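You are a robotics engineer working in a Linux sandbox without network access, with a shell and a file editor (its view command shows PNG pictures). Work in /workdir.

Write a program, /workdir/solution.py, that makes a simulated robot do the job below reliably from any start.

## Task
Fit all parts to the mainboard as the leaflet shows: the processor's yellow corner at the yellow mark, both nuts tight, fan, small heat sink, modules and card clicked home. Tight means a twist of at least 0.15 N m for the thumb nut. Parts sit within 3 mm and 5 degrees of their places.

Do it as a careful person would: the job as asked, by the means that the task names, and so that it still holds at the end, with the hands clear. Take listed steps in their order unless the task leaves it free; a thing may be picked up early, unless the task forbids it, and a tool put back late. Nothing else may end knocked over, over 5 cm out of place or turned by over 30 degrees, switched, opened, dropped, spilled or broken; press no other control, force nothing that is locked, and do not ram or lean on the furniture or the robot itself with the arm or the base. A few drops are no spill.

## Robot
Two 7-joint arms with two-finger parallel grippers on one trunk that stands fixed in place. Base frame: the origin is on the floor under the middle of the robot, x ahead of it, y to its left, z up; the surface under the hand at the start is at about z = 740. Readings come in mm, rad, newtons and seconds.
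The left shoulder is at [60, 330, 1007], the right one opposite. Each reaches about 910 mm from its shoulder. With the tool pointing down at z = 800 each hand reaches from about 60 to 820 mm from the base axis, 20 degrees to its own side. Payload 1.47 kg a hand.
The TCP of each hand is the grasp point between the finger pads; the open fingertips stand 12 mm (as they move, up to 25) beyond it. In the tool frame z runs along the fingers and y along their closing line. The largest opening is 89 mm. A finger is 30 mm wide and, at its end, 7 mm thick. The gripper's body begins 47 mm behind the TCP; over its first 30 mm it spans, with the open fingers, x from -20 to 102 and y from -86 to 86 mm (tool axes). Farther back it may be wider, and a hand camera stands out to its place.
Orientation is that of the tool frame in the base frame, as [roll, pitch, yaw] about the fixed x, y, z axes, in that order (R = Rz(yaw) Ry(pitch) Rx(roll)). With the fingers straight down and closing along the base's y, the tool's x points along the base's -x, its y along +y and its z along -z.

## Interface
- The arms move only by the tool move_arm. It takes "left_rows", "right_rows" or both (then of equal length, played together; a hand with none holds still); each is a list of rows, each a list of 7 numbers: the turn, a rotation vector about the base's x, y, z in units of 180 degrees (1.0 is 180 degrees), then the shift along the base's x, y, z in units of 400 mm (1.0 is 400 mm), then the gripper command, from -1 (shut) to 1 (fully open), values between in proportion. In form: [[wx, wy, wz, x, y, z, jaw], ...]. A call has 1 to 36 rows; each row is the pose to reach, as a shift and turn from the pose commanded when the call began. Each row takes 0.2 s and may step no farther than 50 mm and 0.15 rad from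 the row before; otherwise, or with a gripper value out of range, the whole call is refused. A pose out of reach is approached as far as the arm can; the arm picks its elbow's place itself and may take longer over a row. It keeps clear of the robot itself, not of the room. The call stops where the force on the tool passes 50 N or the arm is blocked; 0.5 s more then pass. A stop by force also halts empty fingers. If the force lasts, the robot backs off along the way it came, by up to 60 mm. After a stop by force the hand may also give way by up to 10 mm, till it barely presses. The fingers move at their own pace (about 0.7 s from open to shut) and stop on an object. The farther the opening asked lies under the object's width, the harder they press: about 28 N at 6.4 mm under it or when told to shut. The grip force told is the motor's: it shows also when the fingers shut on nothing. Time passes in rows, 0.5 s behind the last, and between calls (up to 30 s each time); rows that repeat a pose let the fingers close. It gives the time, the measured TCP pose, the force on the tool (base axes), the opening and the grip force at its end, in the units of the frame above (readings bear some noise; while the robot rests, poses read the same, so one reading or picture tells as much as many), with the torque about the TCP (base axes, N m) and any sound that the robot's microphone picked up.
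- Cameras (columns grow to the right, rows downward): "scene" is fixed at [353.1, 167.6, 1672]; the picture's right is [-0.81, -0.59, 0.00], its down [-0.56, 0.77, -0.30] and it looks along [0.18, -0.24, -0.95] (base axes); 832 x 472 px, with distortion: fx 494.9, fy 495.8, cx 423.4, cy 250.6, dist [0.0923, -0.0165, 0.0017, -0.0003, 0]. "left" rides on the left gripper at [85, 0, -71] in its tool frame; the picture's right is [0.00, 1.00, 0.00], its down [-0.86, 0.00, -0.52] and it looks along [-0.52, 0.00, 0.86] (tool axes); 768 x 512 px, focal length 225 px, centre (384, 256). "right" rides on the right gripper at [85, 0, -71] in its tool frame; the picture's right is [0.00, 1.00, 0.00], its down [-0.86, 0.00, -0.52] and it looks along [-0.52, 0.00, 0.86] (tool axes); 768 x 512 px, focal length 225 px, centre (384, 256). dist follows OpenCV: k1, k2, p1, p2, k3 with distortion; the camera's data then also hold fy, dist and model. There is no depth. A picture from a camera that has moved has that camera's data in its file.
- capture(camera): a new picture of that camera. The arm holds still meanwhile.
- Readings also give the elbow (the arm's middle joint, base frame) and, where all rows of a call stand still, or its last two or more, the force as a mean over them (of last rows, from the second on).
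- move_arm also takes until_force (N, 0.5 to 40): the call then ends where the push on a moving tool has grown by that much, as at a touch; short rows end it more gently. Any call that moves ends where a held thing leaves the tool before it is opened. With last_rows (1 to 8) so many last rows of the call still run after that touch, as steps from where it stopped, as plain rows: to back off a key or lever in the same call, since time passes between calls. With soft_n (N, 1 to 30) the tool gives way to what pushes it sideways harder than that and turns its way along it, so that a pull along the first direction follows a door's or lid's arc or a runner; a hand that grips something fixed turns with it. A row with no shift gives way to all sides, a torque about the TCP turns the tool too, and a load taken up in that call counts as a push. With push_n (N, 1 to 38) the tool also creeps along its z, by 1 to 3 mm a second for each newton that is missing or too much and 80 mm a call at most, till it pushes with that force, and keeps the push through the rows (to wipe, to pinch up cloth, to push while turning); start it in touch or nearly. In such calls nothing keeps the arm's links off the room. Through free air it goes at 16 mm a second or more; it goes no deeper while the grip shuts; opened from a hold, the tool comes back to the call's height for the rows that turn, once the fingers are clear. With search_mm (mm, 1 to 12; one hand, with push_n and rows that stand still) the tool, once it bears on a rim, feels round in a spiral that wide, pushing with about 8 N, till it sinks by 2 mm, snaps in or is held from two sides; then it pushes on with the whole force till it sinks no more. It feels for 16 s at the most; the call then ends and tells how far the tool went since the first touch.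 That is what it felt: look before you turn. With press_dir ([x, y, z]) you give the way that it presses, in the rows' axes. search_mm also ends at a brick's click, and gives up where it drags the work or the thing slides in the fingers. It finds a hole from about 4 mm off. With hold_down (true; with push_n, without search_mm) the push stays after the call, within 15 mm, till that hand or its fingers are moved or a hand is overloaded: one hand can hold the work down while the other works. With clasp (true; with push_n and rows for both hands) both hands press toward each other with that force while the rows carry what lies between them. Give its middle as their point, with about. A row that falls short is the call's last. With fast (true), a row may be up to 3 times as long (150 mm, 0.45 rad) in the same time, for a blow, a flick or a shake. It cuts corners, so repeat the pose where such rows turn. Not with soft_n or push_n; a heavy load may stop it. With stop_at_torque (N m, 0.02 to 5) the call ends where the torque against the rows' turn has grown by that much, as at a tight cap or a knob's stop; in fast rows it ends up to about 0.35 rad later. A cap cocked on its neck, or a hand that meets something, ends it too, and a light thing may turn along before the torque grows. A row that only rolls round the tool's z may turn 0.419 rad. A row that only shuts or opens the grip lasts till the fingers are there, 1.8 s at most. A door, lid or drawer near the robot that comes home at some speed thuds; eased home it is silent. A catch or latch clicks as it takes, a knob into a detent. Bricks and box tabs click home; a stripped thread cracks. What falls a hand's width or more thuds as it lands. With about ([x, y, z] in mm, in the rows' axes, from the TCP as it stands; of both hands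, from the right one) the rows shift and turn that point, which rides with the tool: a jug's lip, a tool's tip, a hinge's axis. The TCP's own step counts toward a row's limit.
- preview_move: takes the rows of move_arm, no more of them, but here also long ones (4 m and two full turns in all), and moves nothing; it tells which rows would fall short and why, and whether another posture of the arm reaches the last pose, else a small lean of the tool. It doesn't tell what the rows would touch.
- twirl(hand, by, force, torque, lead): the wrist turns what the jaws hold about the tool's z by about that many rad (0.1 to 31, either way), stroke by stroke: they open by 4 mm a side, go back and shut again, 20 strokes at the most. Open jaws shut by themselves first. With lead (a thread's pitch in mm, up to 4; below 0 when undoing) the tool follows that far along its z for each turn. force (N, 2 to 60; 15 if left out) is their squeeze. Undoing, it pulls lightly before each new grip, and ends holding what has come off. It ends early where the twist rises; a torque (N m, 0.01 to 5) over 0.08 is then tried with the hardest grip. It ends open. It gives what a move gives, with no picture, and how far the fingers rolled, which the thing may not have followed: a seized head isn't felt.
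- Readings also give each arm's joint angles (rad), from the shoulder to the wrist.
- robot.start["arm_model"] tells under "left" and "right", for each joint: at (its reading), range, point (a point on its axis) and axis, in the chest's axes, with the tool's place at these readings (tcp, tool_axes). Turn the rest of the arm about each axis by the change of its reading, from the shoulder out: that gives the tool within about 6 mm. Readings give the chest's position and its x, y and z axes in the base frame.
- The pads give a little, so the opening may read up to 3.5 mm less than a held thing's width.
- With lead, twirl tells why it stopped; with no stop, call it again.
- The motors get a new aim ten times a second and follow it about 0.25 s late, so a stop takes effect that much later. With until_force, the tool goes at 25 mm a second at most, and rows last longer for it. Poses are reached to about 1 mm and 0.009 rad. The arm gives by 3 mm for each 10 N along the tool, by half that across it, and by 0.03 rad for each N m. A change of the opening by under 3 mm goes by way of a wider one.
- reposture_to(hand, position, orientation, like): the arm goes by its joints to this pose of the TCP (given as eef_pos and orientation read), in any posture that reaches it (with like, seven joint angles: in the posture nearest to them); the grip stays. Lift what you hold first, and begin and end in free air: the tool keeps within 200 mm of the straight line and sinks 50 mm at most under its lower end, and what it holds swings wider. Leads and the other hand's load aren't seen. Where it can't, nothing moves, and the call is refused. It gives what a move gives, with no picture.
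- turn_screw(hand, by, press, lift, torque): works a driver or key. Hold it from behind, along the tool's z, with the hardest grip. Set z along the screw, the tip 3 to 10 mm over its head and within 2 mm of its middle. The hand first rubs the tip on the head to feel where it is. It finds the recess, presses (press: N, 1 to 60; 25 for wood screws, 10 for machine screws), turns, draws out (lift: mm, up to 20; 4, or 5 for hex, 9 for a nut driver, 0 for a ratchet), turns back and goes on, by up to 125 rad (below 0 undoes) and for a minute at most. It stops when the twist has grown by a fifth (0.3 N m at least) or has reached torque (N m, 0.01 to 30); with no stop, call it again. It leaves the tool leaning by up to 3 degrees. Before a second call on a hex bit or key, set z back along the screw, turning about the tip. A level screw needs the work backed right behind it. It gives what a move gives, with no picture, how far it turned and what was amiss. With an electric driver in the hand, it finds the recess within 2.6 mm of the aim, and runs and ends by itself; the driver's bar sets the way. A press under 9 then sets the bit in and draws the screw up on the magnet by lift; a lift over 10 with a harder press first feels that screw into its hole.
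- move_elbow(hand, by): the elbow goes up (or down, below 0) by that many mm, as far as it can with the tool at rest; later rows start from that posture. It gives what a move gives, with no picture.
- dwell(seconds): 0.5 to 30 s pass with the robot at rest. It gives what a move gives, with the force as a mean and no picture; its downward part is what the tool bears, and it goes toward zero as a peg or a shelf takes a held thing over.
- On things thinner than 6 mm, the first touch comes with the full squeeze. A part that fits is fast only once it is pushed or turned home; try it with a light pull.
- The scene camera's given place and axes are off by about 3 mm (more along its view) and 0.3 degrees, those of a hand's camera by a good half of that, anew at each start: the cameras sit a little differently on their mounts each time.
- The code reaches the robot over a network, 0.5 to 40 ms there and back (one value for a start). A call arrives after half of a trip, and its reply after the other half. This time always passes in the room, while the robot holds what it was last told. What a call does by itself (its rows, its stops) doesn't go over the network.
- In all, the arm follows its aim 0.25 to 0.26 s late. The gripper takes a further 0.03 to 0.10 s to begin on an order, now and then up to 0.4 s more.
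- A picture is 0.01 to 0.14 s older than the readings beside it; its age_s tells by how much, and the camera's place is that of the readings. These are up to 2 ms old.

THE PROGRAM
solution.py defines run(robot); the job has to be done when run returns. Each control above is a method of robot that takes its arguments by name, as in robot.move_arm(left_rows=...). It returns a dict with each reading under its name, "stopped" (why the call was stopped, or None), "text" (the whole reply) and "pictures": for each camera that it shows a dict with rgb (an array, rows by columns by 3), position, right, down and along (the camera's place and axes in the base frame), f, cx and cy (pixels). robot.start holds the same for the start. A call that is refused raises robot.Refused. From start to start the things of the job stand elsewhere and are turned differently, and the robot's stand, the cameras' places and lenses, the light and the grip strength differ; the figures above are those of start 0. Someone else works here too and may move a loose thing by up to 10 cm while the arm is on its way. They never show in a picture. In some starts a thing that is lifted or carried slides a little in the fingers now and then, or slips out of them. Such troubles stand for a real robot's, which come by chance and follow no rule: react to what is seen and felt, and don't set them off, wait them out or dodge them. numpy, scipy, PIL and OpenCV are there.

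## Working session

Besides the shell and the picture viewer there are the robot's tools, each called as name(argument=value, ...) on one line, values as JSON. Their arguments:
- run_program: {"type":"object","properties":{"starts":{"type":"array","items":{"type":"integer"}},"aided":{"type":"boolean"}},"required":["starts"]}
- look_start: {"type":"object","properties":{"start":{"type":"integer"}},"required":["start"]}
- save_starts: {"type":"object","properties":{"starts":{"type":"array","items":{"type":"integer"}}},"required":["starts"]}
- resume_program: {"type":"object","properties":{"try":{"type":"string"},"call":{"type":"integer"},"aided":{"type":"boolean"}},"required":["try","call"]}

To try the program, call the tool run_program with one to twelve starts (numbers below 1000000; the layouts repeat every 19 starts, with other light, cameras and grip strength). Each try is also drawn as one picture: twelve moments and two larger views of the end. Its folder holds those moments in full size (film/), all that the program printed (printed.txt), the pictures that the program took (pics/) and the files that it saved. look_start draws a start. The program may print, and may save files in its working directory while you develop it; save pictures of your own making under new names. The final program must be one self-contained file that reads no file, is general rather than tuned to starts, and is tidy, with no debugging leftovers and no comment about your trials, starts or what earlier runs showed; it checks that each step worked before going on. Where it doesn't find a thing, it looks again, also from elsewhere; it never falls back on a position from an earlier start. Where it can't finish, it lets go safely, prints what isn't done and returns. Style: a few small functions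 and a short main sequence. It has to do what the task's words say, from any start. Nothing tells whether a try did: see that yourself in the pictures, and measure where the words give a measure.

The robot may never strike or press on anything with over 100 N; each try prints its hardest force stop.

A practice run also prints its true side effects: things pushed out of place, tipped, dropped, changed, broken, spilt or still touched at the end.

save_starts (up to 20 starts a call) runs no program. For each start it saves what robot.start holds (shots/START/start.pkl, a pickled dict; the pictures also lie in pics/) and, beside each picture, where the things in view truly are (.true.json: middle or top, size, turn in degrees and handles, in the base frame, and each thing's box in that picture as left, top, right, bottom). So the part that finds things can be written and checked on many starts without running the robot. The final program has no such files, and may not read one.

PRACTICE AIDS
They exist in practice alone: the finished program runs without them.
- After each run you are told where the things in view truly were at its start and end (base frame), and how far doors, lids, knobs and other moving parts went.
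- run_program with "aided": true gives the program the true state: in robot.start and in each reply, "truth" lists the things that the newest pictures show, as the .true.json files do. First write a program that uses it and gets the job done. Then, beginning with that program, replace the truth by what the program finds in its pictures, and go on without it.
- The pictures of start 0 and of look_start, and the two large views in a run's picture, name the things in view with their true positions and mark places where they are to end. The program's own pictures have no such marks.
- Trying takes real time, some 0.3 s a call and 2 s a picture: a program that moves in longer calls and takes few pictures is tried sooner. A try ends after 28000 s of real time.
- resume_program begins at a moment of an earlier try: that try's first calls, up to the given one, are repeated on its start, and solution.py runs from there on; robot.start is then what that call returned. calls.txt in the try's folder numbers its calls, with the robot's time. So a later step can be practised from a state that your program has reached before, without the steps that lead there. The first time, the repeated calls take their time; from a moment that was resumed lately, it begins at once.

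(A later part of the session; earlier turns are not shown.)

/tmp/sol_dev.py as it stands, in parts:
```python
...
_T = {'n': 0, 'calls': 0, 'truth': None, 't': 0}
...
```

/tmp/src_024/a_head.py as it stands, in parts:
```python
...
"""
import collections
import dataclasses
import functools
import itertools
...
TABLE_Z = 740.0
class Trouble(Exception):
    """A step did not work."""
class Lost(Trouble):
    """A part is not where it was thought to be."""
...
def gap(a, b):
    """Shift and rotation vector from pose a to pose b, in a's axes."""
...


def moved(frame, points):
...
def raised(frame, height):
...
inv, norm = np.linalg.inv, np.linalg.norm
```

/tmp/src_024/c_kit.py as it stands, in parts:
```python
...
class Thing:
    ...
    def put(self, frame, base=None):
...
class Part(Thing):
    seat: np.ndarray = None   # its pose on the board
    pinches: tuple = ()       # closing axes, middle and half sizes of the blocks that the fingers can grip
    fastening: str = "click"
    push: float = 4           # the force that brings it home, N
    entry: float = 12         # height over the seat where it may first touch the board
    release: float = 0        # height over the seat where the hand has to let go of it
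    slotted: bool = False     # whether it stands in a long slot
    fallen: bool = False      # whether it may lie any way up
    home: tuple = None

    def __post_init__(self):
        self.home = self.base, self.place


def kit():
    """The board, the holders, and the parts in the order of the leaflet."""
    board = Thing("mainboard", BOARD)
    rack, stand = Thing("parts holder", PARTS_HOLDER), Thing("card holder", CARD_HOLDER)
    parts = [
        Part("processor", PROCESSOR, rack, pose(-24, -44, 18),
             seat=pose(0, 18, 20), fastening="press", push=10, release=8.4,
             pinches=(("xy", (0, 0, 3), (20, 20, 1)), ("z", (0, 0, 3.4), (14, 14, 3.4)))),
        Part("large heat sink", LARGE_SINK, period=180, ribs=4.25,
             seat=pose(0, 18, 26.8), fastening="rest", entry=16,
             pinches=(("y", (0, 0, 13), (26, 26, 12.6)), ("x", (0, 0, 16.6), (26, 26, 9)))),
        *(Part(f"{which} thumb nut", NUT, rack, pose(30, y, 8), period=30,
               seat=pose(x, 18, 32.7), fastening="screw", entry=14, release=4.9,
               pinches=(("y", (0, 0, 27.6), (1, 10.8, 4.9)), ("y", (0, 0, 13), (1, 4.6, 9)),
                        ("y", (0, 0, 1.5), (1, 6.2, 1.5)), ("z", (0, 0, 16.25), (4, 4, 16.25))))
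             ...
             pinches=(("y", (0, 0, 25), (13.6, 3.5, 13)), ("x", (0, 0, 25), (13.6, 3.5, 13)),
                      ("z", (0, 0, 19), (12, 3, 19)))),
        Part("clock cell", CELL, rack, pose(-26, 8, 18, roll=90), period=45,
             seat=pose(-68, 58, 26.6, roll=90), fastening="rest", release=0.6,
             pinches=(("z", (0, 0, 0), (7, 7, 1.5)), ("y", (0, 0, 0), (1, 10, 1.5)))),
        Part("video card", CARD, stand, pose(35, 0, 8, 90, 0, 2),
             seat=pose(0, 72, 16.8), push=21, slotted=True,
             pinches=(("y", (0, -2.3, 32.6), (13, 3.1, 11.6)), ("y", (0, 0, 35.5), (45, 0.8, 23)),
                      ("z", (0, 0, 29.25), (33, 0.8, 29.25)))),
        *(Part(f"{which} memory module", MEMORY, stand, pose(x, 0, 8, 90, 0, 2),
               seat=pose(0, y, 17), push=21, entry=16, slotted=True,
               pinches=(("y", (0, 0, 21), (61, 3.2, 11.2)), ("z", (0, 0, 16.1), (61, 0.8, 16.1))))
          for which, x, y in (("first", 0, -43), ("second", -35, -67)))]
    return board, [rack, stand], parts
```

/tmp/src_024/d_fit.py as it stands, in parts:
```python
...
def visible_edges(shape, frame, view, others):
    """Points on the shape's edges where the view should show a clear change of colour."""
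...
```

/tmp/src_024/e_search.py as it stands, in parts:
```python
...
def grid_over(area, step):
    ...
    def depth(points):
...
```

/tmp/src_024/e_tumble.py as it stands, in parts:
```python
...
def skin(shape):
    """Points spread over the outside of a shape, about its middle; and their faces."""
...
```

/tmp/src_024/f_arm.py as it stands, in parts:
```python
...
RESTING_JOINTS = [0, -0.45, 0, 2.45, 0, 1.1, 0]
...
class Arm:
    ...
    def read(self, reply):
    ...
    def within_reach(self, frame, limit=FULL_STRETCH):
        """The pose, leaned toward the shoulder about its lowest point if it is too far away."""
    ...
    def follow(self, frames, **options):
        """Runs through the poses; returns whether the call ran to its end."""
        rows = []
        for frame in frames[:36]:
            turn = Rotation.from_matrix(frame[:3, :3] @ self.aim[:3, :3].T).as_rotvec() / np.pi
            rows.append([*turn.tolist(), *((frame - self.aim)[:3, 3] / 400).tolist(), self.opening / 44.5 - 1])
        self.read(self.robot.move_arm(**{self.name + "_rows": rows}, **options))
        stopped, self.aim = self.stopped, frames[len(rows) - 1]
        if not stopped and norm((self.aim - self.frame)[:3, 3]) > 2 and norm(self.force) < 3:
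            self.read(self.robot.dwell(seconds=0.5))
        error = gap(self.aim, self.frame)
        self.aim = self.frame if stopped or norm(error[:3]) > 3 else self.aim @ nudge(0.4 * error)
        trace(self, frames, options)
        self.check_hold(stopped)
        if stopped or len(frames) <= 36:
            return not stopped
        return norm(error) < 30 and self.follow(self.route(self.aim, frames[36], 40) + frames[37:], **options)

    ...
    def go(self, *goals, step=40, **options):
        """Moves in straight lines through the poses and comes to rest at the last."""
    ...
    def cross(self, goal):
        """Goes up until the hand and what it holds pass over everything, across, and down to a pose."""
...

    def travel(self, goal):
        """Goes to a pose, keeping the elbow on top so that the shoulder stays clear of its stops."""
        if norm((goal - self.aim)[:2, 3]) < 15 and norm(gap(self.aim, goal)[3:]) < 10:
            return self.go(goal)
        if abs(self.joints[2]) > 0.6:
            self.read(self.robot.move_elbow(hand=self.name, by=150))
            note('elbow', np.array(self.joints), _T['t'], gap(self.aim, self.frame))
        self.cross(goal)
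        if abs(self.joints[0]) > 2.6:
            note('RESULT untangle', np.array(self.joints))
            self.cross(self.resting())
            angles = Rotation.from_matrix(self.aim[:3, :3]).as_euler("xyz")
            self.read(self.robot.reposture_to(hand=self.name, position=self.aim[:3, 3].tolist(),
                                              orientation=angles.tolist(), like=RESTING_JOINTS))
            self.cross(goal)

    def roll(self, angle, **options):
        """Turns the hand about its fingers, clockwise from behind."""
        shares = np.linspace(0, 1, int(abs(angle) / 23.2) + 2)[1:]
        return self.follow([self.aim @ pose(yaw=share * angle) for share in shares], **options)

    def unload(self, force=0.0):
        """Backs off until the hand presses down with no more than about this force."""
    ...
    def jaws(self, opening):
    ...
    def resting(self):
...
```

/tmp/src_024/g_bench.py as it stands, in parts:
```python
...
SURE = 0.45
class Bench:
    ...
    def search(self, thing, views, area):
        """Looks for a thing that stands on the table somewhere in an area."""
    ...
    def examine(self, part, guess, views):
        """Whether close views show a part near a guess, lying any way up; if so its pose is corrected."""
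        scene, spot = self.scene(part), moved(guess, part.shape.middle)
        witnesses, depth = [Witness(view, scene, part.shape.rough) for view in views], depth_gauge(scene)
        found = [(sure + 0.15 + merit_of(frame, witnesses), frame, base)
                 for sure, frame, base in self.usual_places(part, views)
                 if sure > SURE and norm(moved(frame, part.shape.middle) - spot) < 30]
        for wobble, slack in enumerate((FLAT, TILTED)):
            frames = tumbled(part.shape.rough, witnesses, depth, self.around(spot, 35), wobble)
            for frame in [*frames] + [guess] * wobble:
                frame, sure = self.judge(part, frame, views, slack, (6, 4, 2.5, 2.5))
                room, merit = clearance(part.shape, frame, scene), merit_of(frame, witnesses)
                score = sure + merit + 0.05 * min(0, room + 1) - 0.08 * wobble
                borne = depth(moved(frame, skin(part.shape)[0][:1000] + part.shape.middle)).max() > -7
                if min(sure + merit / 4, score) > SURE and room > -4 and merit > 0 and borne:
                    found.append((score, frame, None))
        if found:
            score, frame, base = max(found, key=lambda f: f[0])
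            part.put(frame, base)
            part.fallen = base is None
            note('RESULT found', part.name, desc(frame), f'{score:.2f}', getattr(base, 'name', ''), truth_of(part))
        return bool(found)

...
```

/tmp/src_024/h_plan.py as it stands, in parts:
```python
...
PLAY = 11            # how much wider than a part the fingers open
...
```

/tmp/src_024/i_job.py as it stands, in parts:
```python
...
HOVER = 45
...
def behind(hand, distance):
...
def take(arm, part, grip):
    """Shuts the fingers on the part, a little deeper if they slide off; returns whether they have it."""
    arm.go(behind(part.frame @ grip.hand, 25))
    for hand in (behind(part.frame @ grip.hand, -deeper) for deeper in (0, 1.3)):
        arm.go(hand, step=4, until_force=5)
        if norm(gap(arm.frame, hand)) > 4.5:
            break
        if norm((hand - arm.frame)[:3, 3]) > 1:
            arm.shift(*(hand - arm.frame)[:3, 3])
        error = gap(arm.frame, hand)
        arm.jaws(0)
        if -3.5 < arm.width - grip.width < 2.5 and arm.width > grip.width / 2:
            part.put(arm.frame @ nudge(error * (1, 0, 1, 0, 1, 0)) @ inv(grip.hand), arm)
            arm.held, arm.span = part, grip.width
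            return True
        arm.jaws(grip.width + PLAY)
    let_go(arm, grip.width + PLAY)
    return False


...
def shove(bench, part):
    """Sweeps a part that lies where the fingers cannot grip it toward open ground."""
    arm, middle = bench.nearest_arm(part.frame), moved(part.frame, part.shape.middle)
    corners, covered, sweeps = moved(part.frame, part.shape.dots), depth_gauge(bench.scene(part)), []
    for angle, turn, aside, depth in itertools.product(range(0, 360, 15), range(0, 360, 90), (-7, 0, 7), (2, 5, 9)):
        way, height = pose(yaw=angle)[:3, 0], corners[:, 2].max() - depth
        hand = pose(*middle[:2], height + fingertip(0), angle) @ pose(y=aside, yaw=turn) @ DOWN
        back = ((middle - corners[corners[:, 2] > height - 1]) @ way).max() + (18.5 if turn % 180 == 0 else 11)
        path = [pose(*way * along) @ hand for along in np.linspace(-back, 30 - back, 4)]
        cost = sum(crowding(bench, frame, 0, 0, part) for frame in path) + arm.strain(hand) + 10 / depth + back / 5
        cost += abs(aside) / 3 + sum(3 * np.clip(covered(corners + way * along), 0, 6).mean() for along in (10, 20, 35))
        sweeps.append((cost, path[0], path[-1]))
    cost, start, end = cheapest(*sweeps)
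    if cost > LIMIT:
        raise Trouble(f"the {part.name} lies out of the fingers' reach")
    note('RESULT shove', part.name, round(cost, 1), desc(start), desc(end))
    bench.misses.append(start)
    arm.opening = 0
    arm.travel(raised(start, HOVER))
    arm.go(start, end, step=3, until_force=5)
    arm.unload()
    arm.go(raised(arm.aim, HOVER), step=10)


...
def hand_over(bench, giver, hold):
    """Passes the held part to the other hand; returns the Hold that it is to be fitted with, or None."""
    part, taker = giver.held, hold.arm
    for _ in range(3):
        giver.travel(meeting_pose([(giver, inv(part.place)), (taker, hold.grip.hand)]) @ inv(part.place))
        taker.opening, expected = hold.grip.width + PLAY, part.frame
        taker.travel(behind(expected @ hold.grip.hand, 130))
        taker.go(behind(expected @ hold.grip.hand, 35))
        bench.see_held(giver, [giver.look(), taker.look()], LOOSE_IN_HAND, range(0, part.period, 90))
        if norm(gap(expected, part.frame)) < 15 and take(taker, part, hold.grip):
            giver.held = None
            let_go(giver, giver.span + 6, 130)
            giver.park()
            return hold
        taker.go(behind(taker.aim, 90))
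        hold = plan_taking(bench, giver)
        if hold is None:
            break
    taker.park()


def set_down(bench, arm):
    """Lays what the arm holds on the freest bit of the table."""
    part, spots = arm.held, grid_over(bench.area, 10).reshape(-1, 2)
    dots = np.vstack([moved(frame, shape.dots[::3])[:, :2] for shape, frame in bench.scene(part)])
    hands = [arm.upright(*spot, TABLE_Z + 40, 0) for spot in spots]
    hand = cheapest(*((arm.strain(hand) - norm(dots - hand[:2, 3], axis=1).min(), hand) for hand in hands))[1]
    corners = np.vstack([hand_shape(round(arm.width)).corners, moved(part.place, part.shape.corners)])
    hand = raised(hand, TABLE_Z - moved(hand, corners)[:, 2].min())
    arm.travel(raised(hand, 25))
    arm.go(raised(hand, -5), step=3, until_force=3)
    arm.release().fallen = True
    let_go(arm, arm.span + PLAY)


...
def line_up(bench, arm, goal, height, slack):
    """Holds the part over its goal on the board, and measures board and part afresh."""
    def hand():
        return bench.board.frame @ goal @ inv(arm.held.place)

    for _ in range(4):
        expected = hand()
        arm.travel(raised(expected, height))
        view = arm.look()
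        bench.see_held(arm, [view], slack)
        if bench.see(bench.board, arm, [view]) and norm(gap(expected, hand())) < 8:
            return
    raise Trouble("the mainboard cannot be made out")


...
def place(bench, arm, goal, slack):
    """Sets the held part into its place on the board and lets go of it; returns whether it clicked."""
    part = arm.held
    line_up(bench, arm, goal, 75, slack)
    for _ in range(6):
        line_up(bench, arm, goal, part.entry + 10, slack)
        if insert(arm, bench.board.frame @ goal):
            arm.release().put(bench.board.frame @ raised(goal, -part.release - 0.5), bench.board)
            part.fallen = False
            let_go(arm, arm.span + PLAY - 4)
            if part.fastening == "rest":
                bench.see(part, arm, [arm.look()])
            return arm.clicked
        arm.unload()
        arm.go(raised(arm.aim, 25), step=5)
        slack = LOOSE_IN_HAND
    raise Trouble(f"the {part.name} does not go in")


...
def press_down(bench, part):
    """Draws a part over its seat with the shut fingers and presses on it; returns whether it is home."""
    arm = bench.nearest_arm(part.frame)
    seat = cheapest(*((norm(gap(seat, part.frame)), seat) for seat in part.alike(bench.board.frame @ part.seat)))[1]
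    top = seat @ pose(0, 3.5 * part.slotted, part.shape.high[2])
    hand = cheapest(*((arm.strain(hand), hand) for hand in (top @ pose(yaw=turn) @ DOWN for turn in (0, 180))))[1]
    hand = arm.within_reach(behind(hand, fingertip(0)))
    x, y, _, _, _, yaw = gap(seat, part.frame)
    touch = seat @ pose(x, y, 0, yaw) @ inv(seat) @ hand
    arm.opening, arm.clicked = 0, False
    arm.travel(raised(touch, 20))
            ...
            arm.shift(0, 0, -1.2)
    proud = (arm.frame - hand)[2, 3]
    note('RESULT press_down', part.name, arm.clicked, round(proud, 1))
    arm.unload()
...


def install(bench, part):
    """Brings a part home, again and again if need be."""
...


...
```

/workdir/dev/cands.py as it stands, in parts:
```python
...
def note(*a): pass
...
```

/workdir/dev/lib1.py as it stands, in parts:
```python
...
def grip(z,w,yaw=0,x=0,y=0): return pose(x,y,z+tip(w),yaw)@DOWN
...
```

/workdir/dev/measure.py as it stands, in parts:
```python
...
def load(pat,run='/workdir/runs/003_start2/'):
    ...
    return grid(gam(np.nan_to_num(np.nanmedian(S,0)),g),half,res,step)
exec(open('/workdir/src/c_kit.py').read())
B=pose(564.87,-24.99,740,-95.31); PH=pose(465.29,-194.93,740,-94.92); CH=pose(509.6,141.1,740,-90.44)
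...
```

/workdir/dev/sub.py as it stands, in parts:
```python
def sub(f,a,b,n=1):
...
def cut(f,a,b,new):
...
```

```bash
cd /workdir; cat > /tmp/e.py <<'EOF'
exec(open('/workdir/dev/sub.py').read())
sub('f_arm.py','''        """Runs through the poses; returns whether the call ran to its end."""''','''        """Runs through the poses as far as the arm can take them; returns whether nothing stopped it."""''')
sub('f_arm.py','''        if stopped or len(frames) <= 36:
            return not stopped
        return norm(error) < 30 and self.follow(''','''        if stopped or len(frames) <= 36 or norm(error) > 30:
            return not stopped
        return self.follow(''')
cut('f_arm.py','    def travel(self, goal):','    def roll(','''    def untangle(self):
        """Brings the arm back to its plain posture, in free air beside the work."""
        angles = Rotation.from_matrix(self.resting()[:3, :3]).as_euler("xyz").tolist()
        for rest in (raised(self.resting(), height) for height in (0, 80, 160)):
            note('RESULT untangle', np.array(self.joints))
            self.cross(rest)
            with contextlib.suppress(self.robot.Refused):
                return self.read(self.robot.reposture_to(
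                    hand=self.name, position=rest[:3, 3].tolist(), orientation=angles, like=RESTING_JOINTS))

    def travel(self, goal):
        """Goes to a pose, keeping the elbow on top so that the joints stay clear of their stops."""
        if norm((goal - self.aim)[:2, 3]) < 15 and norm(gap(self.aim, goal)[3:]) < 10:
            return self.go(goal)
        if abs(self.joints[2]) > 0.6:
            self.read(self.robot.move_elbow(hand=self.name, by=150))
            note('elbow', np.array(self.joints), _T['t'], gap(self.aim, self.frame))
        if abs(self.joints[4]) > 2.4 and not self.held:
            self.untangle()
        self.cross(goal)
        if abs(self.joints[0]) > 2.6 or norm(gap(self.within_reach(goal), self.frame)) > 12:
            self.untangle()
            self.cross(goal)

''')
sub('a_head.py','import collections\n','import collections\nimport contextlib\n')
EOF
python3 /tmp/e.py; grep -n -E 'RESULT|plan|held truth' runs/025_start183/log.txt | tail -12 | cut -c1-170;  grep -n -B45 'RESULT press_down first mem' runs/025_start183/log.txt | grep -v rel | tail -22 | cut -c1-150; dev/ev.sh 025 'flash' 182 | cut -c1-160 | head -14
```

```text
2350:  RESULT shove first memory module 14.9 [436.   81.3 774.1] yaw -105.0 tilt [   0. -180.] [443.7 110.2 774.1] yaw -105.0 tilt [   0. -180.]
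2355:  RESULT lost the first memory module had to be pushed free
2391:  RESULT found first memory module [440.3  92.  743.5] yaw 92.8 tilt [-61.9  79.7] 1.06  truth-est [-0.5  0.2 -0.5] yaw -11.0 tilt 90
2393:  plan first memory module 30.9 [l 13.5 w32 tip [-36.    1.7  16.1] tilt 0 st 333 tw 20] [r 3.4 w6 tip [ 0.   0.  14.2] tilt 0 st 485 tw -56]
2416:     held truth-est [ 0.5  0.1 -0.2] yaw -138.0 tilt 35
2431:     held truth-est [ 0.1 -0.9 -0.1] yaw 151.0 tilt 60
2443:     held truth-est [0.2 0.5 1.3] yaw 90.0 tilt 0
2450:     held truth-est [0.4 0.  1.1] yaw 90.0 tilt 1
2490:  RESULT insert first memory module [0.3 0.1 2.1] False
2512:  RESULT insert first memory module [0.2 0.1 2. ] False
2538:  RESULT insert first memory module [-0.   0.3  1. ] False
2570:  RESULT press_down first memory module False 0.9
2549-  ===== first memory module
2550-  #1184 2864s r press_down n2  at [526.9 -16.6 833.4] e [-0.2 -0.1 -0.1] [-0.1 -0.2  0.1] f [-0.6  0.  -0.2] w 0.0 q7 -0.94 tw -56 st 492  
2551-  #1185 2867s r press_down n16 {'until_force': 3} at [528.2 -16.9 817.3] e [ 1.1 -0.4  5.8] [-0.1 -0.2  0.1] f [-0.3 -1.4  0.6] w 0.0 q7 -0.94 tw
2552-  #1186 2868s r press_down n1  at [527.4 -17.1 817.4] e [-0.8 -0.2  1.3] [0.  0.1 0. ] f [ 0.2 -0.8  1.9] w 0.0 q7 -0.94 tw -56 st 490  
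2553-  #1187 2868s r press_down n1  at [527.8 -17.1 817.3] e [-0.1 -0.1  1.9] [0.  0.1 0. ] f [-0.4 -0.4  3.9] w 0.0 q7 -0.94 tw -56 st 490  
2554-  #1188 2869s r press_down n1  at [528.4 -17.4 817.3] e [ 0.6 -0.4  2.3] [-0.1  0.2 -0.1] f [ 0.1 -1.7  5.6] w 0.0 q7 -0.94 tw -57 st 490  
2555-  #1189 2870s r press_down n1  at [529.1 -17.1 817.1] e [1.  0.1 2.4] [-0.2  0.1 -0. ] f [-0.5 -1.5  8.1] w 0.0 q7 -0.94 tw -57 st 490  
2556-  #1190 2870s r press_down n1  at [529.7 -17.2 817.2] e [ 1.2 -0.1  2.7] [-0.2  0.1 -0. ] f [ 1.2 -1.2  8.4] w 0.0 q7 -0.94 tw -57 st 490  
2557-  #1191 2871s r press_down n1  at [530.8 -17.2 817.1] e [ 1.8 -0.   2.7] [-0.   0.2 -0.3] f [-0.5 -2.2  9.9] w 0.0 q7 -0.95 tw -57 st 491  
2558-  #1192 2872s r press_down n1  at [531.3 -17.  817. ] e [0.5 0.2 1.1] [-0.1 -0.1 -0. ] f [ 0.5 -3.  11.4] w 0.0 q7 -0.95 tw -57 st 491  
2559-  #1193 2873s r press_down n1  at [532.1 -17.2 816.9] e [ 1.1 -0.1  1.8] [-0.1  0.1  0. ] f [ 1.  -2.4 12.8] w 0.0 q7 -0.95 tw -57 st 491  
2560-  #1194 2873s r press_down n1  at [532.5 -17.2 816.8] e [ 1.1 -0.   2.2] [-0.2 -0.  -0. ] f [ 1.1 -3.1 13.8] w 0.0 q7 -0.95 tw -57 st 491  
2561-  #1195 2874s r press_down n1  at [533.5 -17.  816.5] e [1.6 0.2 2.2] [-0.2 -0.   0.1] f [ 2.4 -3.8 15.6] w 0.0 q7 -0.95 tw -57 st 492  
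2562-  #1196 2875s r press_down n1  at [533.9 -17.1 816.3] e [1.4 0.  2.3] [-0.3 -0.   0.1] f [ 1.8 -3.  16.2] w 0.0 q7 -0.95 tw -57 st 492  
2563-  #1197 2876s r press_down n1  at [534.8 -17.2 816.2] e [ 1.7 -0.1  2.5] [-0.2  0.1  0. ] f [ 4.9 -2.7 16.6] w 0.0 q7 -0.95 tw -57 st 492  
2564-  #1198 2876s r press_down n1  at [535.6 -17.2 816. ] e [0.8 0.  1. ] [-0.1 -0.   0. ] f [ 4.9 -3.1 18.1] w 0.0 q7 -0.95 tw -57 st 492  
2565-  #1199 2877s r press_down n1  at [536.1 -17.2 815.8] e [1.  0.  1.6] [-0.1 -0.   0.1] f [ 6.2 -3.6 18.1] w 0.0 q7 -0.94 tw -57 st 492  
2566-  #1200 2878s r press_down n1  at [536.9 -17.3 815.6] e [ 1.4 -0.1  2. ] [-0.3  0.1  0.1] f [ 6.4 -2.8 19.3] w 0.0 q7 -0.94 tw -57 st 492  
2567-  #1201 2878s r press_down n1  at [537.8 -17.5 815.1] e [ 1.7 -0.3  1.9] [-0.3  0.1  0.1] f [ 6.8 -2.8 20.1] w 0.0 q7 -0.94 tw -57 st 492  
2568-  #1202 2879s r press_down n1  at [539.1 -17.1 814.7] e [2.3 0.2 1.9] [-0.2  0.   0.1] f [ 8.7 -2.8 20.6] w 0.0 q7 -0.94 tw -57 st 493  
2569-  #1203 2880s r press_down n1  at [539.5 -17.1 814.4] e [0.4 0.  0.9] [-0.2 -0.   0.1] f [ 9.2 -3.2 21.6] w 0.0 q7 -0.94 tw -57 st 492  
2570:  RESULT press_down first memory module False 0.9
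== 182
212: plan flash 6.6 [r 3.0 w7 tip [ 0. 0. 20.] tilt 0 st 386 tw -79] [r 3.6 w7 tip [ 0. 0. 20.] tilt 0 st 535 tw -66]
224:induced flash 2 9
227:lost the flash slip
261:found flash [ 515.3 -282.8 761.1] yaw 83.6 tilt [ 7.5 -136. ] 1.34 Δ [-0.8 0.4 -0.8] yaw -89.0 tilt 103
263: plan flash 32.3 [l 13.4 w27 tip [-0. -1.4 6.2] tilt 23 st 624 tw 71] [r 4.8 w7 tip [-0. 0. 28.] tilt 0 st 536 tw -66]
281:lost the fingers missed the flash
316:found flash [ 515.4 -282.5 761.5] yaw 81.0 tilt [ 9.9 -134.5] 1.32 Δ [-0.9 0.2 -1.1] yaw -89.0 tilt 103
318: plan flash 33.6 [l 14.5 w27 tip [0. 1.1 6.6] tilt 23 st 620 tw -109] [r 4.8 w7 tip [ 0. -0. 28.] tilt 0 st 536 tw -66]
336:lost the fingers missed the flash
371:found flash [ 466.7 -283.9 749.9] yaw 85.5 tilt [76.7 5. ] 1.34 Δ [10.8 0.4 1.7] yaw -89.0 tilt 103
373: plan flash 26.2 [r 12.3 w27 tip [ 0. 7.2 25.1] tilt 37 st 535 tw 5] [r 13.9 w27 tip [ 0. 7.2 25.1] tilt 40 st 389 tw 54]
425:insert flash [ 0.8 0.4 -4.3] False
432:insert flash [-1.4 10.2 -4.1] False
```

```bash
cd /workdir; export OMP_NUM_THREADS=1; python3 dev/fv.py 25 'first mem' 400 15 183:2391; cp /tmp/o.png /tmp/m1.png; python3 dev/fv.py 25 'video' 400 30 180:520 182:3122; python3 -c "
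from PIL import Image; import numpy as np
Image.fromarray(np.vstack([np.array(Image.open(f)) for f in ('/tmp/m1.png','/tmp/o.png')])).resize((960,960)).save('/tmp/o.png')"; cat /tmp/c1.log /tmp/c2.log; pgrep -f cands.py
```

```text
3410
3411
```

View /tmp/o.png

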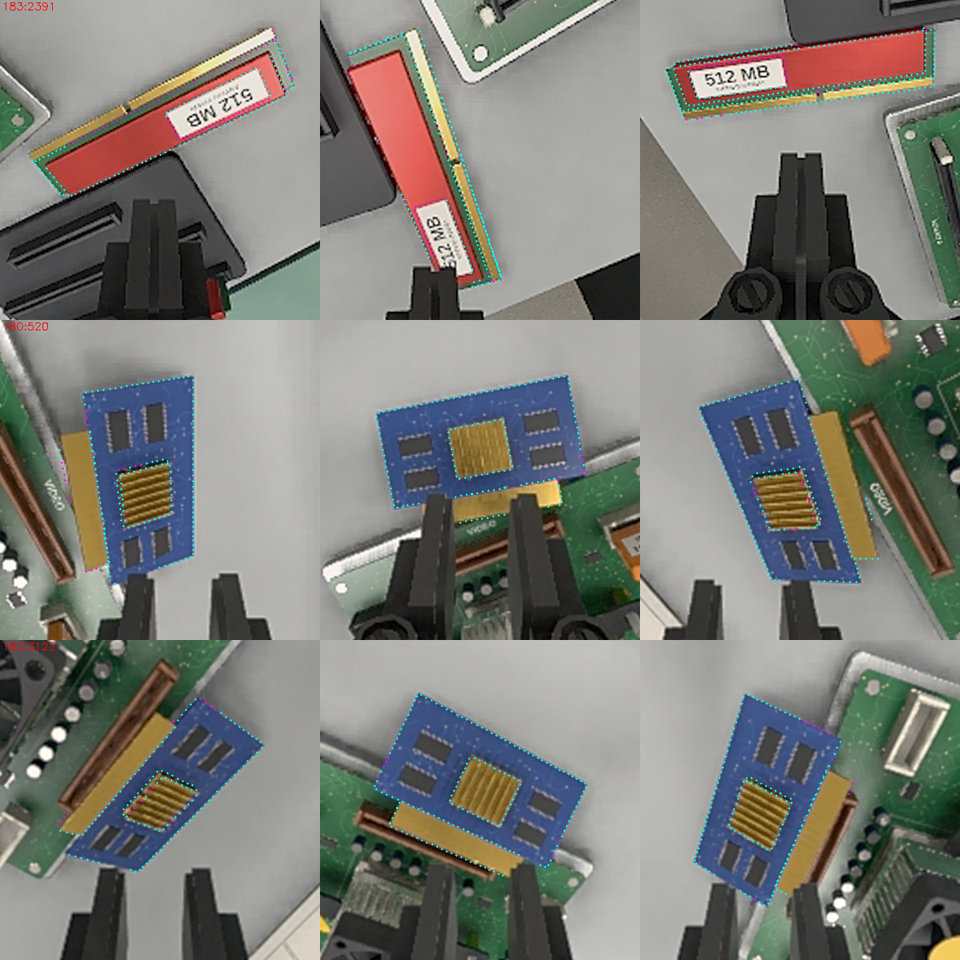

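```bash
cd /workdir; sed -n '2375,2391p;2407,2416p' runs/025_start183/log.txt | sed 's/judge first memory module//' | cut -c1-150; grep -n 'found first mem' runs/025_start183/log.txt | cut -c1-150
```

```text
   [522.9 -16.9 756.9] yaw -89.8 tilt [0.9 0.3] moved [-0.  -0.5 -0.1  0.9  0.3  0. ] edges 0.10 like 0.06
   [440.3  92.  743.5] yaw 92.8 tilt [-61.9  79.7] moved [ 0.3 -0.2 -0.  -0.   0.6  0.1] edges 0.79 like 0.68
   [440.3  91.9 743.5] yaw -98.7 tilt [ 67.9 -71.4] moved [-0.2  0.5  0.7  0.   0.1  0.1] edges 0.88 like 0.59
   [423.2  95.4 743.7] yaw 137.7 tilt [-30.2 110. ] moved [ 1.5 -0.2  0.1 -0.   0.7  0. ] edges 0.46 like 0.54
   [447.  124.4 743.2] yaw -177.3 tilt [ 15.6 119.4] moved [ 0.7 -0.2 -0.9  0.  -1.3 -0. ] edges 0.43 like 0.26
   [446.9 124.5 743.2] yaw -24.8 tilt [-13.7 120.4] moved [-0.6  0.1 -1.  -0.   0.9  0. ] edges 0.34 like 0.19
   [440.3  91.9 743.5] yaw -95.0 tilt [ 66.1 -74. ] moved [-0.3  0.1 -0.1  0.  -0.5  0.1] edges 0.88 like 0.59
   [440.3  92.  743.5] yaw 92.8 tilt [-61.9  79.7] moved [ 0.3 -0.2 -0.  -0.   0.6  0.1] edges 0.79 like 0.68
   [440.4  91.9 744. ] yaw 151.9 tilt [-16.8 120.3] moved [ 1.  -1.4  0.3 -4.8  0.3  0.3] edges 0.74 like 0.66
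   [440.4  91.9 744. ] yaw -31.6 tilt [  20.4 -117.8] moved [-0.4  1.2  0.7  4.7  0.1  1.1] edges 0.84 like 0.57
   [440.4  91.9 743.8] yaw -36.7 tilt [  25.2 -114.3] moved [ 2.5  3.5  1.3 39.9 -0.3  0.4] edges 0.84 like 0.58
   [446.8 123.9 745. ] yaw 174.5 tilt [  5.7 130.4] moved [ 1.   0.6 -0.7  2.8  0.2 -0.4] edges 0.45 like 0.26
   [446.8 123.9 744.9] yaw -4.6 tilt [  -6.6 -130.1] moved [-1.  -0.6 -0.7 -3.  -0.2 -0.5] edges 0.36 like 0.19
   [440.4  91.9 743.9] yaw -31.7 tilt [  20.4 -117.7] moved [-1.   1.2  0.2  4.4 -0.2  0.3] edges 0.83 like 0.57
   [440.4  91.9 744. ] yaw 151.9 tilt [-16.8 120.3] moved [ 1.  -1.4  0.3 -4.8  0.3  0.3] edges 0.74 like 0.66
   [440.4  91.9 744. ] yaw 152.0 tilt [-16.8 120.3] moved [-0.  -1.1  0.4 -5.5  0.3  1.5] edges 0.74 like 0.66
  RESULT found first memory module [440.3  92.  743.5] yaw 92.8 tilt [-61.9  79.7] 1.06  truth-est [-0.5  0.2 -0.5] yaw -11.0 tilt 90
  #1106 look v269
   [489.5   0.  855. ] yaw -126.3 tilt [-19.   29.7] moved [ 0.5  0.5 -0.6 -0.9 -0.2  1.3] edges 0.59 like 0.44
   [489.5   0.7 854.6] yaw -126.1 tilt [-19.5  30.4] moved [-1.5 -1.2  2.  -1.4  0.5  1.3] edges 0.61 like 0.42
   [488.3  -0.  855.7] yaw -49.8 tilt [28.  23.8] moved [-0.7 -1.1  0.2  1.   1.8 -0.6] edges 0.07 like 0.14
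   [490.    1.6 850.7] yaw -48.0 tilt [27.7 21.4] moved [ 0.   0.6 -1.7  0.   0.2  0.7] edges 0.07 like 0.12
   [489.5   0.1 855. ] yaw 53.5 tilt [ 18.8 -29.7] moved [-0.5 -0.4 -0.6  0.7  0.2  1.2] edges 0.68 like 0.41
   [489.5   0.7 854.6] yaw 53.8 tilt [ 19.2 -30.4] moved [ 1.5  1.1  2.1  1.2 -0.5  1.3] edges 0.66 like 0.42
   [488.5   0.7 854.8] yaw 131.1 tilt [-27.5 -21.7] moved [ 0.6  0.9 -1.  -0.1 -0.1 -0.2] edges 0.03 like 0.13
   [489.    0.  851.2] yaw 130.5 tilt [-27.4 -22.4] moved [-0.   0.8 -0.3 -0.2 -0.5 -0.7] edges 0.04 like 0.13
     held truth-est [ 0.5  0.1 -0.2] yaw -138.0 tilt 35
2217:  RESULT found first memory module [443.8  70.2 742.1] yaw -2.2 tilt [-70.5  -6.3] 1.11  truth-est [-0.4  0.7 -0.5] yaw 5.0 tilt 75
2261:  RESULT found first memory module [441.6  78.  741.2] yaw -4.2 tilt [-69.3  -3.2] 1.23  truth-est [-0.7 -0.1  0.1] yaw -1.0 tilt 71
2304:  RESULT found first memory module [440.8  91.1 742.2] yaw -9.0 tilt [-72.4  -5.1] 1.27  truth-est [ 0.4  0.5 -0.1] yaw -3.0 tilt 72
2347:  RESULT found first memory module [439.4  88.5 739.6] yaw -8.7 tilt [-67.7   0.7] 1.11  truth-est [0.2 0.8 0.3] yaw -9.0 tilt 70
2391:  RESULT found first memory module [440.3  92.  743.5] yaw 92.8 tilt [-61.9  79.7] 1.06  truth-est [-0.5  0.2 -0.5] yaw -11.0 tilt 90
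```

```bash
cd /workdir; cat > /tmp/e.py <<'EOF'
exec(open('/workdir/dev/sub.py').read())
sub('c_kit.py','''    fallen: bool = False ''','''    turns: tuple = (0,)       # the turns that look alike from below, though they do not fit alike
    fallen: bool = False ''')
sub('c_kit.py','''fastening="press", push=10, release=8.4,''','''fastening="press", push=10, release=8.4, turns=(0, 90, 180, 270),''')
sub('i_job.py','''LOOSE_IN_HAND, range(0, part.period, 90))''','''LOOSE_IN_HAND, part.turns)''')
sub('c_kit.py','''                      ("z", (0, 0, 29.25), (33, 0.8, 29.25)))),''','''                      ("xz", (0, -3.1, 32.65), (13, 2.3, 11.65)), ("z", (0, 0, 29.25), (33, 0.8, 29.25)))),''')
sub('i_job.py','''        cost += abs(aside) / 3 + sum(3 * np.clip(covered(corners + way * along), 0, 6).mean() for along in (10, 20, 35))
        sweeps.append((cost, path[0], path[-1]))''','''        ground = covered(corners + way * np.reshape((10, 20, 35), (3, 1, 1)))
        sweeps.append((cost + abs(aside) / 3 + np.interp(ground, (-15, 0, 6), (-30, 0, 54)).mean(), path[0], path[-1]))''')
sub('i_job.py','''    for _ in range(6):
        line_up(bench, arm, goal, part.entry + 10, slack)''','''    for _ in range(4):
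        line_up(bench, arm, goal, part.entry + 10, slack)''')
sub('i_job.py','''    raise Trouble(f"the {part.name} does not go in")''','''    set_down(bench, arm)
    raise Lost(f"the {part.name} did not go in")''')
cut('i_job.py','    proud = (arm.frame - hand)[2, 3]','def install','''    error = (arm.frame - hand)[:3, 3]
    home = arm.clicked or abs(error[2]) < 1.5 and norm(error) < 5
    note('RESULT press_down', part.name, arm.clicked, error.round(1))
    arm.unload()
    arm.go(raised(hand, HOVER), step=10)
    if home:
        part.put(seat, bench.board)
    return home


''')
EOF
python3 /tmp/e.py; cat > /tmp/t4.py <<'EOF'
import glob,re,numpy as np
out=[]
for f in glob.glob('/workdir/runs/0[12]*/log.txt'):
    if int(f.split('/')[-2][:3])<18: continue
    L=open(f).read().split('\n')
    for i,l in enumerate(L):
        if 'RESULT press_down' in l:
            a=np.array(re.search(r' at \[(.*?)\]',L[i-1])[1].split(),float); j=i+1
            while 'press_down n' not in L[j]: j+=1
            b=np.array(re.search(r' at \[(.*?)\]',L[j])[1].split(),float)
            out.append((round(float(np.linalg.norm((a-b)[:2])),1),l.split()[2],l.split()[-2],l.split()[-1]))
print(len(out),sorted(out)[-14:])
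EOF
python3 /tmp/t4.py; sleep 120; pgrep -f cands.py
```

```text
60 [(2.2, 'processor', 'False', '-0.0'), (2.2, 'processor', 'False', '-0.2'), (2.3, 'processor', 'False', '-0.2'), (2.3, 'processor', 'False', '-0.3'), (2.4, 'processor', 'False', '0.1'), (2.5, 'processor', 'False', '-0.0'), (2.5, 'processor', 'False', '-0.1'), (2.6, 'processor', 'False', '-0.1'), (3.0, 'fan', 'True', '0.5'), (3.4, 'flash', 'True', '0.2'), (4.6, 'second', 'True', '-0.4'), (5.2, 'flash', 'False', '2.5'), (8.6, 'first', 'False', '2.1'), (13.3, 'first', 'False', '0.9')]
3410
```

```bash
cd /workdir; cat > /tmp/t5.py <<'EOF'
import pickle,numpy as np,sys
R=sum((pickle.load(open(f,'rb')) for f in sys.argv[1:]),[])
def old(c):
    if c['kind']==2: return c['sure']+0.15+c['merit'] if c['sure']>0.45 else -1
    s=c['sure']+c['merit']+0.05*min(0,c['room']+1)-0.08*c['kind']
    return s if min(c['sure']+c['merit']/4,s)>0.45 and c['room']>-4 and c['merit']>0 and c['deep']>-7 else -1
def show(c): return f"k{c['kind']} s{c['sure']:.2f} m{c['merit']:.2f} r{c['room']:.0f} n{c['n']} low{c['low']:.0f} dp{c['deep']:.0f} e{c['err']:.0f}"
print(len(R))
for want in (1,0):
  print('--- true' if want else '--- false')
  for r in R:
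    b=max(r['out'],key=old); t=[c for c in r['out'] if c['err']<4]
    if want and r['d']<40: print(r['st'],r['ids'][0],'OK ' if old(b)>0 and b['err']<4 else 'BAD',show(max(t,key=lambda c:(old(c),c['sure']))) if t else r['c'])
    if not want and old(b)>0 and b['err']>=4: print(r['st'],r['ids'][0],show(b))
EOF
while pgrep -f cands.py >/dev/null; do sleep 5; done; python3 /tmp/t5.py /tmp/c1.pkl /tmp/c2.pkl
```

```text
75
--- true
177 49 OK  k0 s0.86 m0.47 r-1 n[30, 37, 41] low16 dp-0 e0
177 56 OK  k0 s0.84 m0.33 r-1 n[34, 37, 29] low15 dp1 e1
178 38 BAD [602. -35. 817.]
178 44 OK  k0 s0.65 m0.04 r1 n[79, 80, 58] low67 dp-1 e1
179 57 OK  k0 s0.83 m0.09 r5 n[38, 48, 37] low-1 dp1 e1
180 42 OK  k1 s0.69 m0.02 r0 n[60, 43, 39] low16 dp-0 e2
180 48 OK  k0 s0.72 m0.00 r-0 n[48, 24, 20] low15 dp0 e1
181 40 OK  k2 s0.81 m0.06 r-3 n[30, 52, 48] low8 dp9 e0
182 73 BAD [ 524. -223.  750.]
182 87 BAD [ 528. -212.  750.]
182 292 OK  k0 s0.81 m0.13 r5 n[36, 38, 37] low-0 dp0 e1
183 47 OK  k1 s0.81 m0.03 r1 n[65, 61, 71] low9 dp-1 e2
183 54 OK  k0 s1.00 m0.49 r0 n[44, 36, 38] low8 dp-0 e1
183 61 OK  k0 s1.00 m0.54 r0 n[35, 35, 35] low8 dp-0 e0
121 30 OK  k2 s0.91 m0.06 r-3 n[37, 51, 50] low8 dp9 e1
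122 40 OK  k1 s0.69 m0.13 r1 n[53, 52, 53] low67 dp-1 e0
122 47 OK  k0 s0.67 m0.01 r5 n[36, 32, 40] low-1 dp1 e1
124 31 OK  k2 s0.85 m0.08 r-3 n[32, 46, 47] low16 dp11 e1
125 30 OK  k1 s0.66 m0.21 r-1 n[32, 32, 63] low16 dp-1 e1
125 37 OK  k0 s1.00 m0.43 r-0 n[39, 30, 38] low15 dp0 e1
126 30 OK  k2 s0.86 m0.06 r-3 n[51, 55, 43] low8 dp9 e1
126 37 OK  k0 s0.72 m0.09 r5 n[34, 45, 36] low0 dp-0 e0
126 44 OK  k0 s0.72 m0.06 r5 n[44, 35, 54] low-0 dp0 e1
126 68 OK  k1 s0.75 m0.10 r5 n[46, 46, 65] low-3 dp3 e2
126 82 OK  k0 s0.68 m0.11 r5 n[43, 38, 44] low-0 dp0 e1
126 89 OK  k0 s0.51 m0.04 r5 n[44, 35, 32] low-0 dp0 e1
127 30 OK  k0 s0.75 m0.04 r5 n[39, 44, 37] low-0 dp0 e1
--- false
176 61 k1 s0.76 m0.00 r-3 n[7, 36, 11] low-9 dp17 e186
177 63 k1 s0.58 m0.01 r-0 n[49, 34, 48] low10 dp-2 e28
179 51 k1 s0.65 m0.01 r-2 n[48, 62, 19] low-4 dp7 e72
182 58 k1 s0.62 m0.01 r-1 n[22, 52, 10] low-7 dp14 e157
182 147 k0 s0.50 m0.01 r-1 n[77, 69, 65] low23 dp1 e146
182 188 k1 s0.64 m0.03 r-2 n[5, 21, 19] low1 dp5 e193
182 274 k1 s0.58 m0.01 r-1 n[38, 66, 59] low-2 dp2 e161
183 68 k1 s0.64 m0.00 r-3 n[22, 40, 14] low-9 dp16 e318
183 89 k1 s0.59 m0.01 r5 n[0, 9, 3] low0 dp-0 e529
183 155 k1 s0.78 m0.01 r5 n[1, 10, 0] low-0 dp-0 e581
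183 162 k1 s0.64 m0.01 r5 n[0, 11, 2] low1 dp-2 e547
183 172 k1 s0.89 m0.00 r5 n[1, 9, 5] low-0 dp0 e511
120 30 k0 s0.48 m0.01 r-1 n[51, 68, 60] low7 dp1 e275
123 31 k0 s0.53 m0.00 r-0 n[50, 68, 58] low1 dp-1 e101
123 38 k1 s1.00 m0.00 r-4 n[1, 9, 18] low-10 dp17 e145
```

```bash
cd /workdir; f() { sed -n "$2" runs/025_start$1/log.txt | grep -E 'take|held|RESULT|judge clock|set_down' | sed -E 's/ q7.*st [0-9]+//; s/judge clock cell/J/; s/\{.until_force.: .\}/uf/' | cut -c1-150; }; f 177 '472,490p;534,552p'; echo; f 183 '567,600p'; echo;  f 183 '630,655p'
```

```text
  J [669.9  49.2 757.1] yaw -157.5 tilt [ -0. 180.] moved [-0.   0.1  0.   0.  -0.  -0. ] edges 0.85 like 1.00
  #295 531s l take n2  at [680.3  53.1 805.9] e [-0.7 -0.7 -0.2] [ 0.2 -0.1 -0.2] f [-0.6  1.2  0.3] w 30.7  
  #296 533s l take n8 uf at [681.   54.1 781.1] e [-0.   0.3  0. ] [ 0.1 -0.1 -0.2] f [ 0.6 -0.4  0.3] w 30.7  
  #297 534s l take n1  at [680.9  54.  782.4] e [-0.1  0.1  1.3] [ 0.  -0.1 -0.1] f [-0.3  0.3  2.1] w 0.0  
  #298 535s l take n1  at [681.1  54.  782.7] e [0.1 0.  1.1] [-0.1 -0.  -0.1] f [-0.3  0.5  3.2] w 30.8  
  #299 536s l take n2 uf at [681.8  52.8 782.2] e [ 0.8 -1.   2.4] [-0.3  0.4  0.4] f [ 0.9 -1.1  6.3] w 31.2  
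  #300 537s l take n1  at [681.9  52.4 781.8] e [ 1.3 -2.   3.5] [-0.4  0.4  0.3] f [-0.1 -0.3  8.3] w 31.5  
  #301 538s l take n1  at [681.1  52.1 782.1] e [-0.8 -0.3  0.3] [ 0.  -0.1 -0.4] f [ 0.1 -1.9  7.5] w 0.1  
  #302 540s l take n1  at [680.9  52.3 782.9] e [-0.7  0.   1. ] [ 0.  -0.1 -0.2] f [0.  0.2 1.8] w 31.0  
  RESULT lost the fingers missed the clock cell
  J [678.3  31.9 756.5] yaw -168.9 tilt [ -0.  179.9] moved [-0.2 -0.2  0.   0.  -0.1  0. ] edges 1.00 like 1.00
  #330 609s r take n2  at [679.   31.6 806.9] e [ 0.3 -0.3 -0.6] [-0.2 -0.1  0. ] f [0.5 0.9 0.2] w 30.6  
  #331 611s r take n8 uf at [682.4  32.5 783.3] e [-0.6 -0.3  0.5] [-0.2 -0.1  0. ] f [ 0.8 -0.1 -0.7] w 30.6  
  #332 612s r take n1  at [682.8  32.4 784.5] e [ 0.1 -0.3  1.5] [ 0.4 -0.3  0.1] f [-0.2 -0.1  1.4] w 0.0  
  #333 614s r take n1  at [683.   33.  784.9] e [0.2 0.4 1.3] [0.3 0.3 0.1] f [-0.   0.6  2.6] w 30.9  
  #334 614s r take n2 uf at [683.4  32.4 784.1] e [ 0.2 -0.4  2.6] [-0.4 -0.1  0.2] f [-1.5 -1.3  5.9] w 31.1  
  #335 615s r take n1  at [683.9  32.5 783.7] e [ 0.9 -0.5  3.7] [-0.3  0.   0.1] f [-2.4 -1.8  8.1] w 31.4  
  #336 616s r take n1  at [685.1  32.8 784.2] e [1.2 0.3 0.5] [ 0.5  0.3 -0.3] f [-0.  -1.   7.9] w 0.4  
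  #337 618s r take n1  at [684.5  32.7 785.3] e [0.1 0.1 1.4] [ 0.2  0.1 -0.1] f [-0.2  0.3  1.7] w 30.7  
  RESULT lost the fingers missed the clock cell

  J [ 499.3 -193.7  750. ] yaw 72.8 tilt [   0.  -179.7] moved [ 0.2  0.  -0.1 -0.   0.3  0. ] edges 0.75 like 1.00
  #311 616s r take n2  at [ 500.3 -188.   798.7] e [-0.8 -0.3 -0.3] [ 0.1 -0.  -0.2] f [1.  0.2 0.7] w 30.7  
  #312 618s r take n8 uf at [ 501.3 -188.   774.7] e [ 0.2 -0.2  0.7] [ 0.2 -0.   0.2] f [ 0.3 -0.6  1. ] w 30.7  stopped in row 8 (right hand): the f
  #313 620s r take n1  at [ 501.5 -188.   775.4] e [0.2 0.  0.7] [-0.  0. -0.] f [-0.4 -0.4  1.9] w 0.0  
  #314 621s r take n1  at [ 501.2 -187.8  774.9] e [-0.2  0.2 -0.1] [ 0.1 -0.   0. ] f [-0.3  0.2  2.4] w 31.4  
  #315 622s r take n2 uf at [ 501.3 -187.9  774.8] e [ 0.2 -0.1  2.1] [ 0.3 -0.   0.2] f [-2.1 -0.6  5.1] w 31.4  
  #316 622s r take n1  at [ 501.6 -187.9  774.7] e [ 0.7 -0.1  3.3] [ 0.3 -0.   0.1] f [-3.1 -1.4  7.6] w 31.5  
  #317 623s r take n1  at [ 503.1 -187.2  775.1] e [1.5 0.7 0.4] [-1.   0.2  0. ] f [-1.  -0.1  8.9] w 0.1  
  #318 625s r take n1  at [ 503.  -187.1  775.2] e [0.8 0.5 0.3] [-0.6  0.1  0. ] f [ 0.3 -0.1  0.4] w 30.8  
  RESULT lost the fingers missed the clock cell
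  J [ 510.4 -158.9  758.1] yaw 101.7 tilt [   0.4 -127.2] moved [-0.   0.1  1.1  0.1 -0.1  0. ] edges 0.15 like 1.00
  J [623.5  52.7 766.6] yaw -58.3 tilt [ 87.6 -24.5] moved [ 0.  0. -0. -0.  0.  0.] edges 0.00 like 1.00

  J [ 500.3 -188.8  749.8] yaw 90.7 tilt [ -0.  179.9] moved [-0.1  0.4 -0.   0.  -0.1  0. ] edges 0.82 like 1.00
  #344 693s r take n2  at [ 499.2 -188.8  799.8] e [-1.1  0.   0. ] [-0.  -0.1  0. ] f [-0.4 -0.3 -0.2] w 30.8  
  #345 695s r take n8 uf at [ 500.6 -189.2  775. ] e [ 0.3 -0.4  0.2] [-0.  -0.1  0. ] f [-0.3  0.1 -1. ] w 30.8  
  #346 696s r take n1  at [ 500.6 -189.1  775.4] e [ 0.2 -0.1  0.5] [-0.  -0.1  0. ] f [-0.3 -0.1  0.8] w 0.1  
  #347 698s r take n1  at [ 500.5 -189.2  775.3] e [ 0.  -0.2  0.2] [-0. -0.  0.] f [ 0.2 -0.1  0.5] w 30.7  
  #348 699s r take n2 uf at [ 500.5 -189.1  773.3] e [ 0.2 -0.3 -0.2] [-0.  -0.1  0. ] f [-0.4  0.3  0.1] w 30.7  
  #349 700s r take n1  at [ 500.3 -189.   773.5] e [-0.1 -0.1  0.1] [0.2 0.2 0.1] f [-0.4 -0.5  0.9] w 20.0  
  #352 707s r set_down n11 uf at [ 758.  -258.4  786. ] e [ 0.2  0.1 24.7] [-0.1  0.2  0.1] f [-0.8  0.4  0.6] w 20.0  stopped in row 4 (right hand): 
  RESULT lost the clock cell had to be laid down
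  J [ 512.1 -158.5  757.9] yaw -104.5 tilt [88.1 20.9] moved [-0.  -0.1 -0.7 -0.1  0.1 -0. ] edges 0.25 like 1.00
  J [623.5  52.7 766.6] yaw -177.0 tilt [70.4 67.5] moved [-0.   0.  -0.1 -0.   0.  -0. ] edges 0.39 like 1.00
```

```bash
cd /workdir; cat > /tmp/e.py <<'EOF'
exec(open('/workdir/dev/sub.py').read())
sub('i_job.py','''            return True
        arm.jaws(grip.width + PLAY)
''','''            return True
        if arm.width < grip.width / 2:
            arm.go(behind(arm.aim, 6))
        arm.jaws(grip.width + PLAY)
''')
sub('i_job.py','''grid_over(bench.area, 10).reshape(-1, 2)''','''grid_over(bench.area + [[10, 0], [-35, 0]], 10).reshape(-1, 2)''')
sub('g_bench.py','''                borne = depth(moved(frame, skin(part.shape)[0][:1000] + part.shape.middle)).max() > -7
                if min(sure + merit / 4, score) > SURE and room > -4 and merit > 0 and borne:
                    found.append((score, frame, None))
''','''                doubt = max(0, 0.15 - 2.5 * merit) if part.shape.shiny else 0
                if min(sure + merit / 4 - doubt, score) > SURE and room > -4 and merit > 0:
                    found += [(score, frame, None)] if plausible(part.shape, frame, views, scene, depth) else []
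''')
open('/workdir/src/e_tumble.py','a').write('''

def plausible(shape, frame, views, scene, depth):
    """Whether a shape in a pose rests on something, stays above the table and shows enough of its edges."""
    points = moved(frame, skin(shape)[0][:1000] + shape.middle)
    shown = sum(len(visible_edges(shape, frame, view, scene).points) for view in views)
    return depth(points).max() > -7 and points[:, 2].min() > TABLE_Z - 3.3 and shown > 70
''')
EOF
python3 /tmp/e.py; python3 - <<'EOF'
import pickle
R=sum((pickle.load(open(f,'rb')) for f in ('/tmp/c1.pkl','/tmp/c2.pkl')),[])
def new(c):
    if c['kind']==2: return c['sure']+0.15+c['merit'] if c['sure']>0.45 else -1
    s=c['sure']+c['merit']+0.05*min(0,c['room']+1)-0.08*c['kind']
    return s if min(c['sure']+c['merit']/4-max(0,0.15-2.5*c['merit']),s)>0.45 and c['room']>-4 and c['merit']>0 and c['deep']>-7 and c['low']>-3.4 and sum(c['n'])>70 else -1
for r in R:
    b=max(r['out'],key=new); s=new(b)
    if (r['d']<40)!=(s>0) or s>0 and b['err']>4: print(r['st'],r['ids'][0],round(r['d']),round(s,2),{k:(round(v,2) if isinstance(v,float) else v) for k,v in b.items() if k!='frame'} if s>0 else '')
EOF
for r in 016 017 018 022 023 025; do echo -n "$r: "; grep -h 'RESULT found' runs/${r}_*/log.txt 2>/dev/null| awk '{print $3}' | sort | uniq -c | tr '\n' ' '; ls -d runs/${r}_* | sed 's/.*start//' | tr '\n' ','; echo; done
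```

```text
177 63 60 0.51 {'kind': 1, 'sure': np.float64(0.58), 'merit': np.float64(0.01), 'room': np.float64(-0.15), 'n': [49, 34, 48], 'low': np.float64(9.62), 'deep': np.float64(-2.34), 'err': np.float64(28.4)}
178 38 3 -1 
182 73 0 -1 
182 87 2 -1 
182 188 190 0.47 {'kind': 1, 'sure': np.float64(0.58), 'merit': np.float64(0.01), 'room': np.float64(-1.92), 'n': [19, 35, 30], 'low': np.float64(4.32), 'deep': np.float64(1.99), 'err': np.float64(194.18)}
182 274 174 0.49 {'kind': 1, 'sure': np.float64(0.58), 'merit': np.float64(0.01), 'room': np.float64(-1.42), 'n': [38, 66, 59], 'low': np.float64(-2.27), 'deep': np.float64(2.25), 'err': np.float64(161.41)}
123 31 134 0.51 {'kind': 1, 'sure': np.float64(0.59), 'merit': np.float64(0.0), 'room': np.float64(0.24), 'n': [40, 54, 56], 'low': np.float64(3.42), 'deep': np.float64(-3.43), 'err': np.float64(101.45)}
016: 2,
017:       7 fan       6 first      13 large      13 processor       6 second       7 small 114,115,116,117,118,119,
018:      32 clock       1 large 120,121,122,123,124,125,126,127,
022:      11 large      14 processor 146,147,148,149,150,151,152,153,154,155,
023:       9 fan       8 first       3 large       1 processor       9 small 156,157,158,159,160,161,162,163,
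025:      41 clock       1 fan      28 first      11 flash       2 large       1 small      40 video 176,177,178,179,180,181,182,183,
```

```bash
cd /workdir; sed -i 's/max(0, 0.15 - 2.5 \* merit)/max(0, 0.2 - 4 * merit)/' src/g_bench.py; export OMP_NUM_THREADS=1; nohup python3 dev/cands.py /tmp/c3.pkl '' 22:146,147,148,149,150,151,152,153,154,155 23:156,157,158,159,160,161,162,163 > /tmp/c1.log 2>&1 &
cd /workdir; export OMP_NUM_THREADS=1; nohup python3 dev/cands.py /tmp/c4.pkl '' 17:114,115,116,117,118,119 > /tmp/c2.log 2>&1 &
sleep 560; pgrep -f cands.py; cat /tmp/c1.log /tmp/c2.log
```

```text
3698
3699
```

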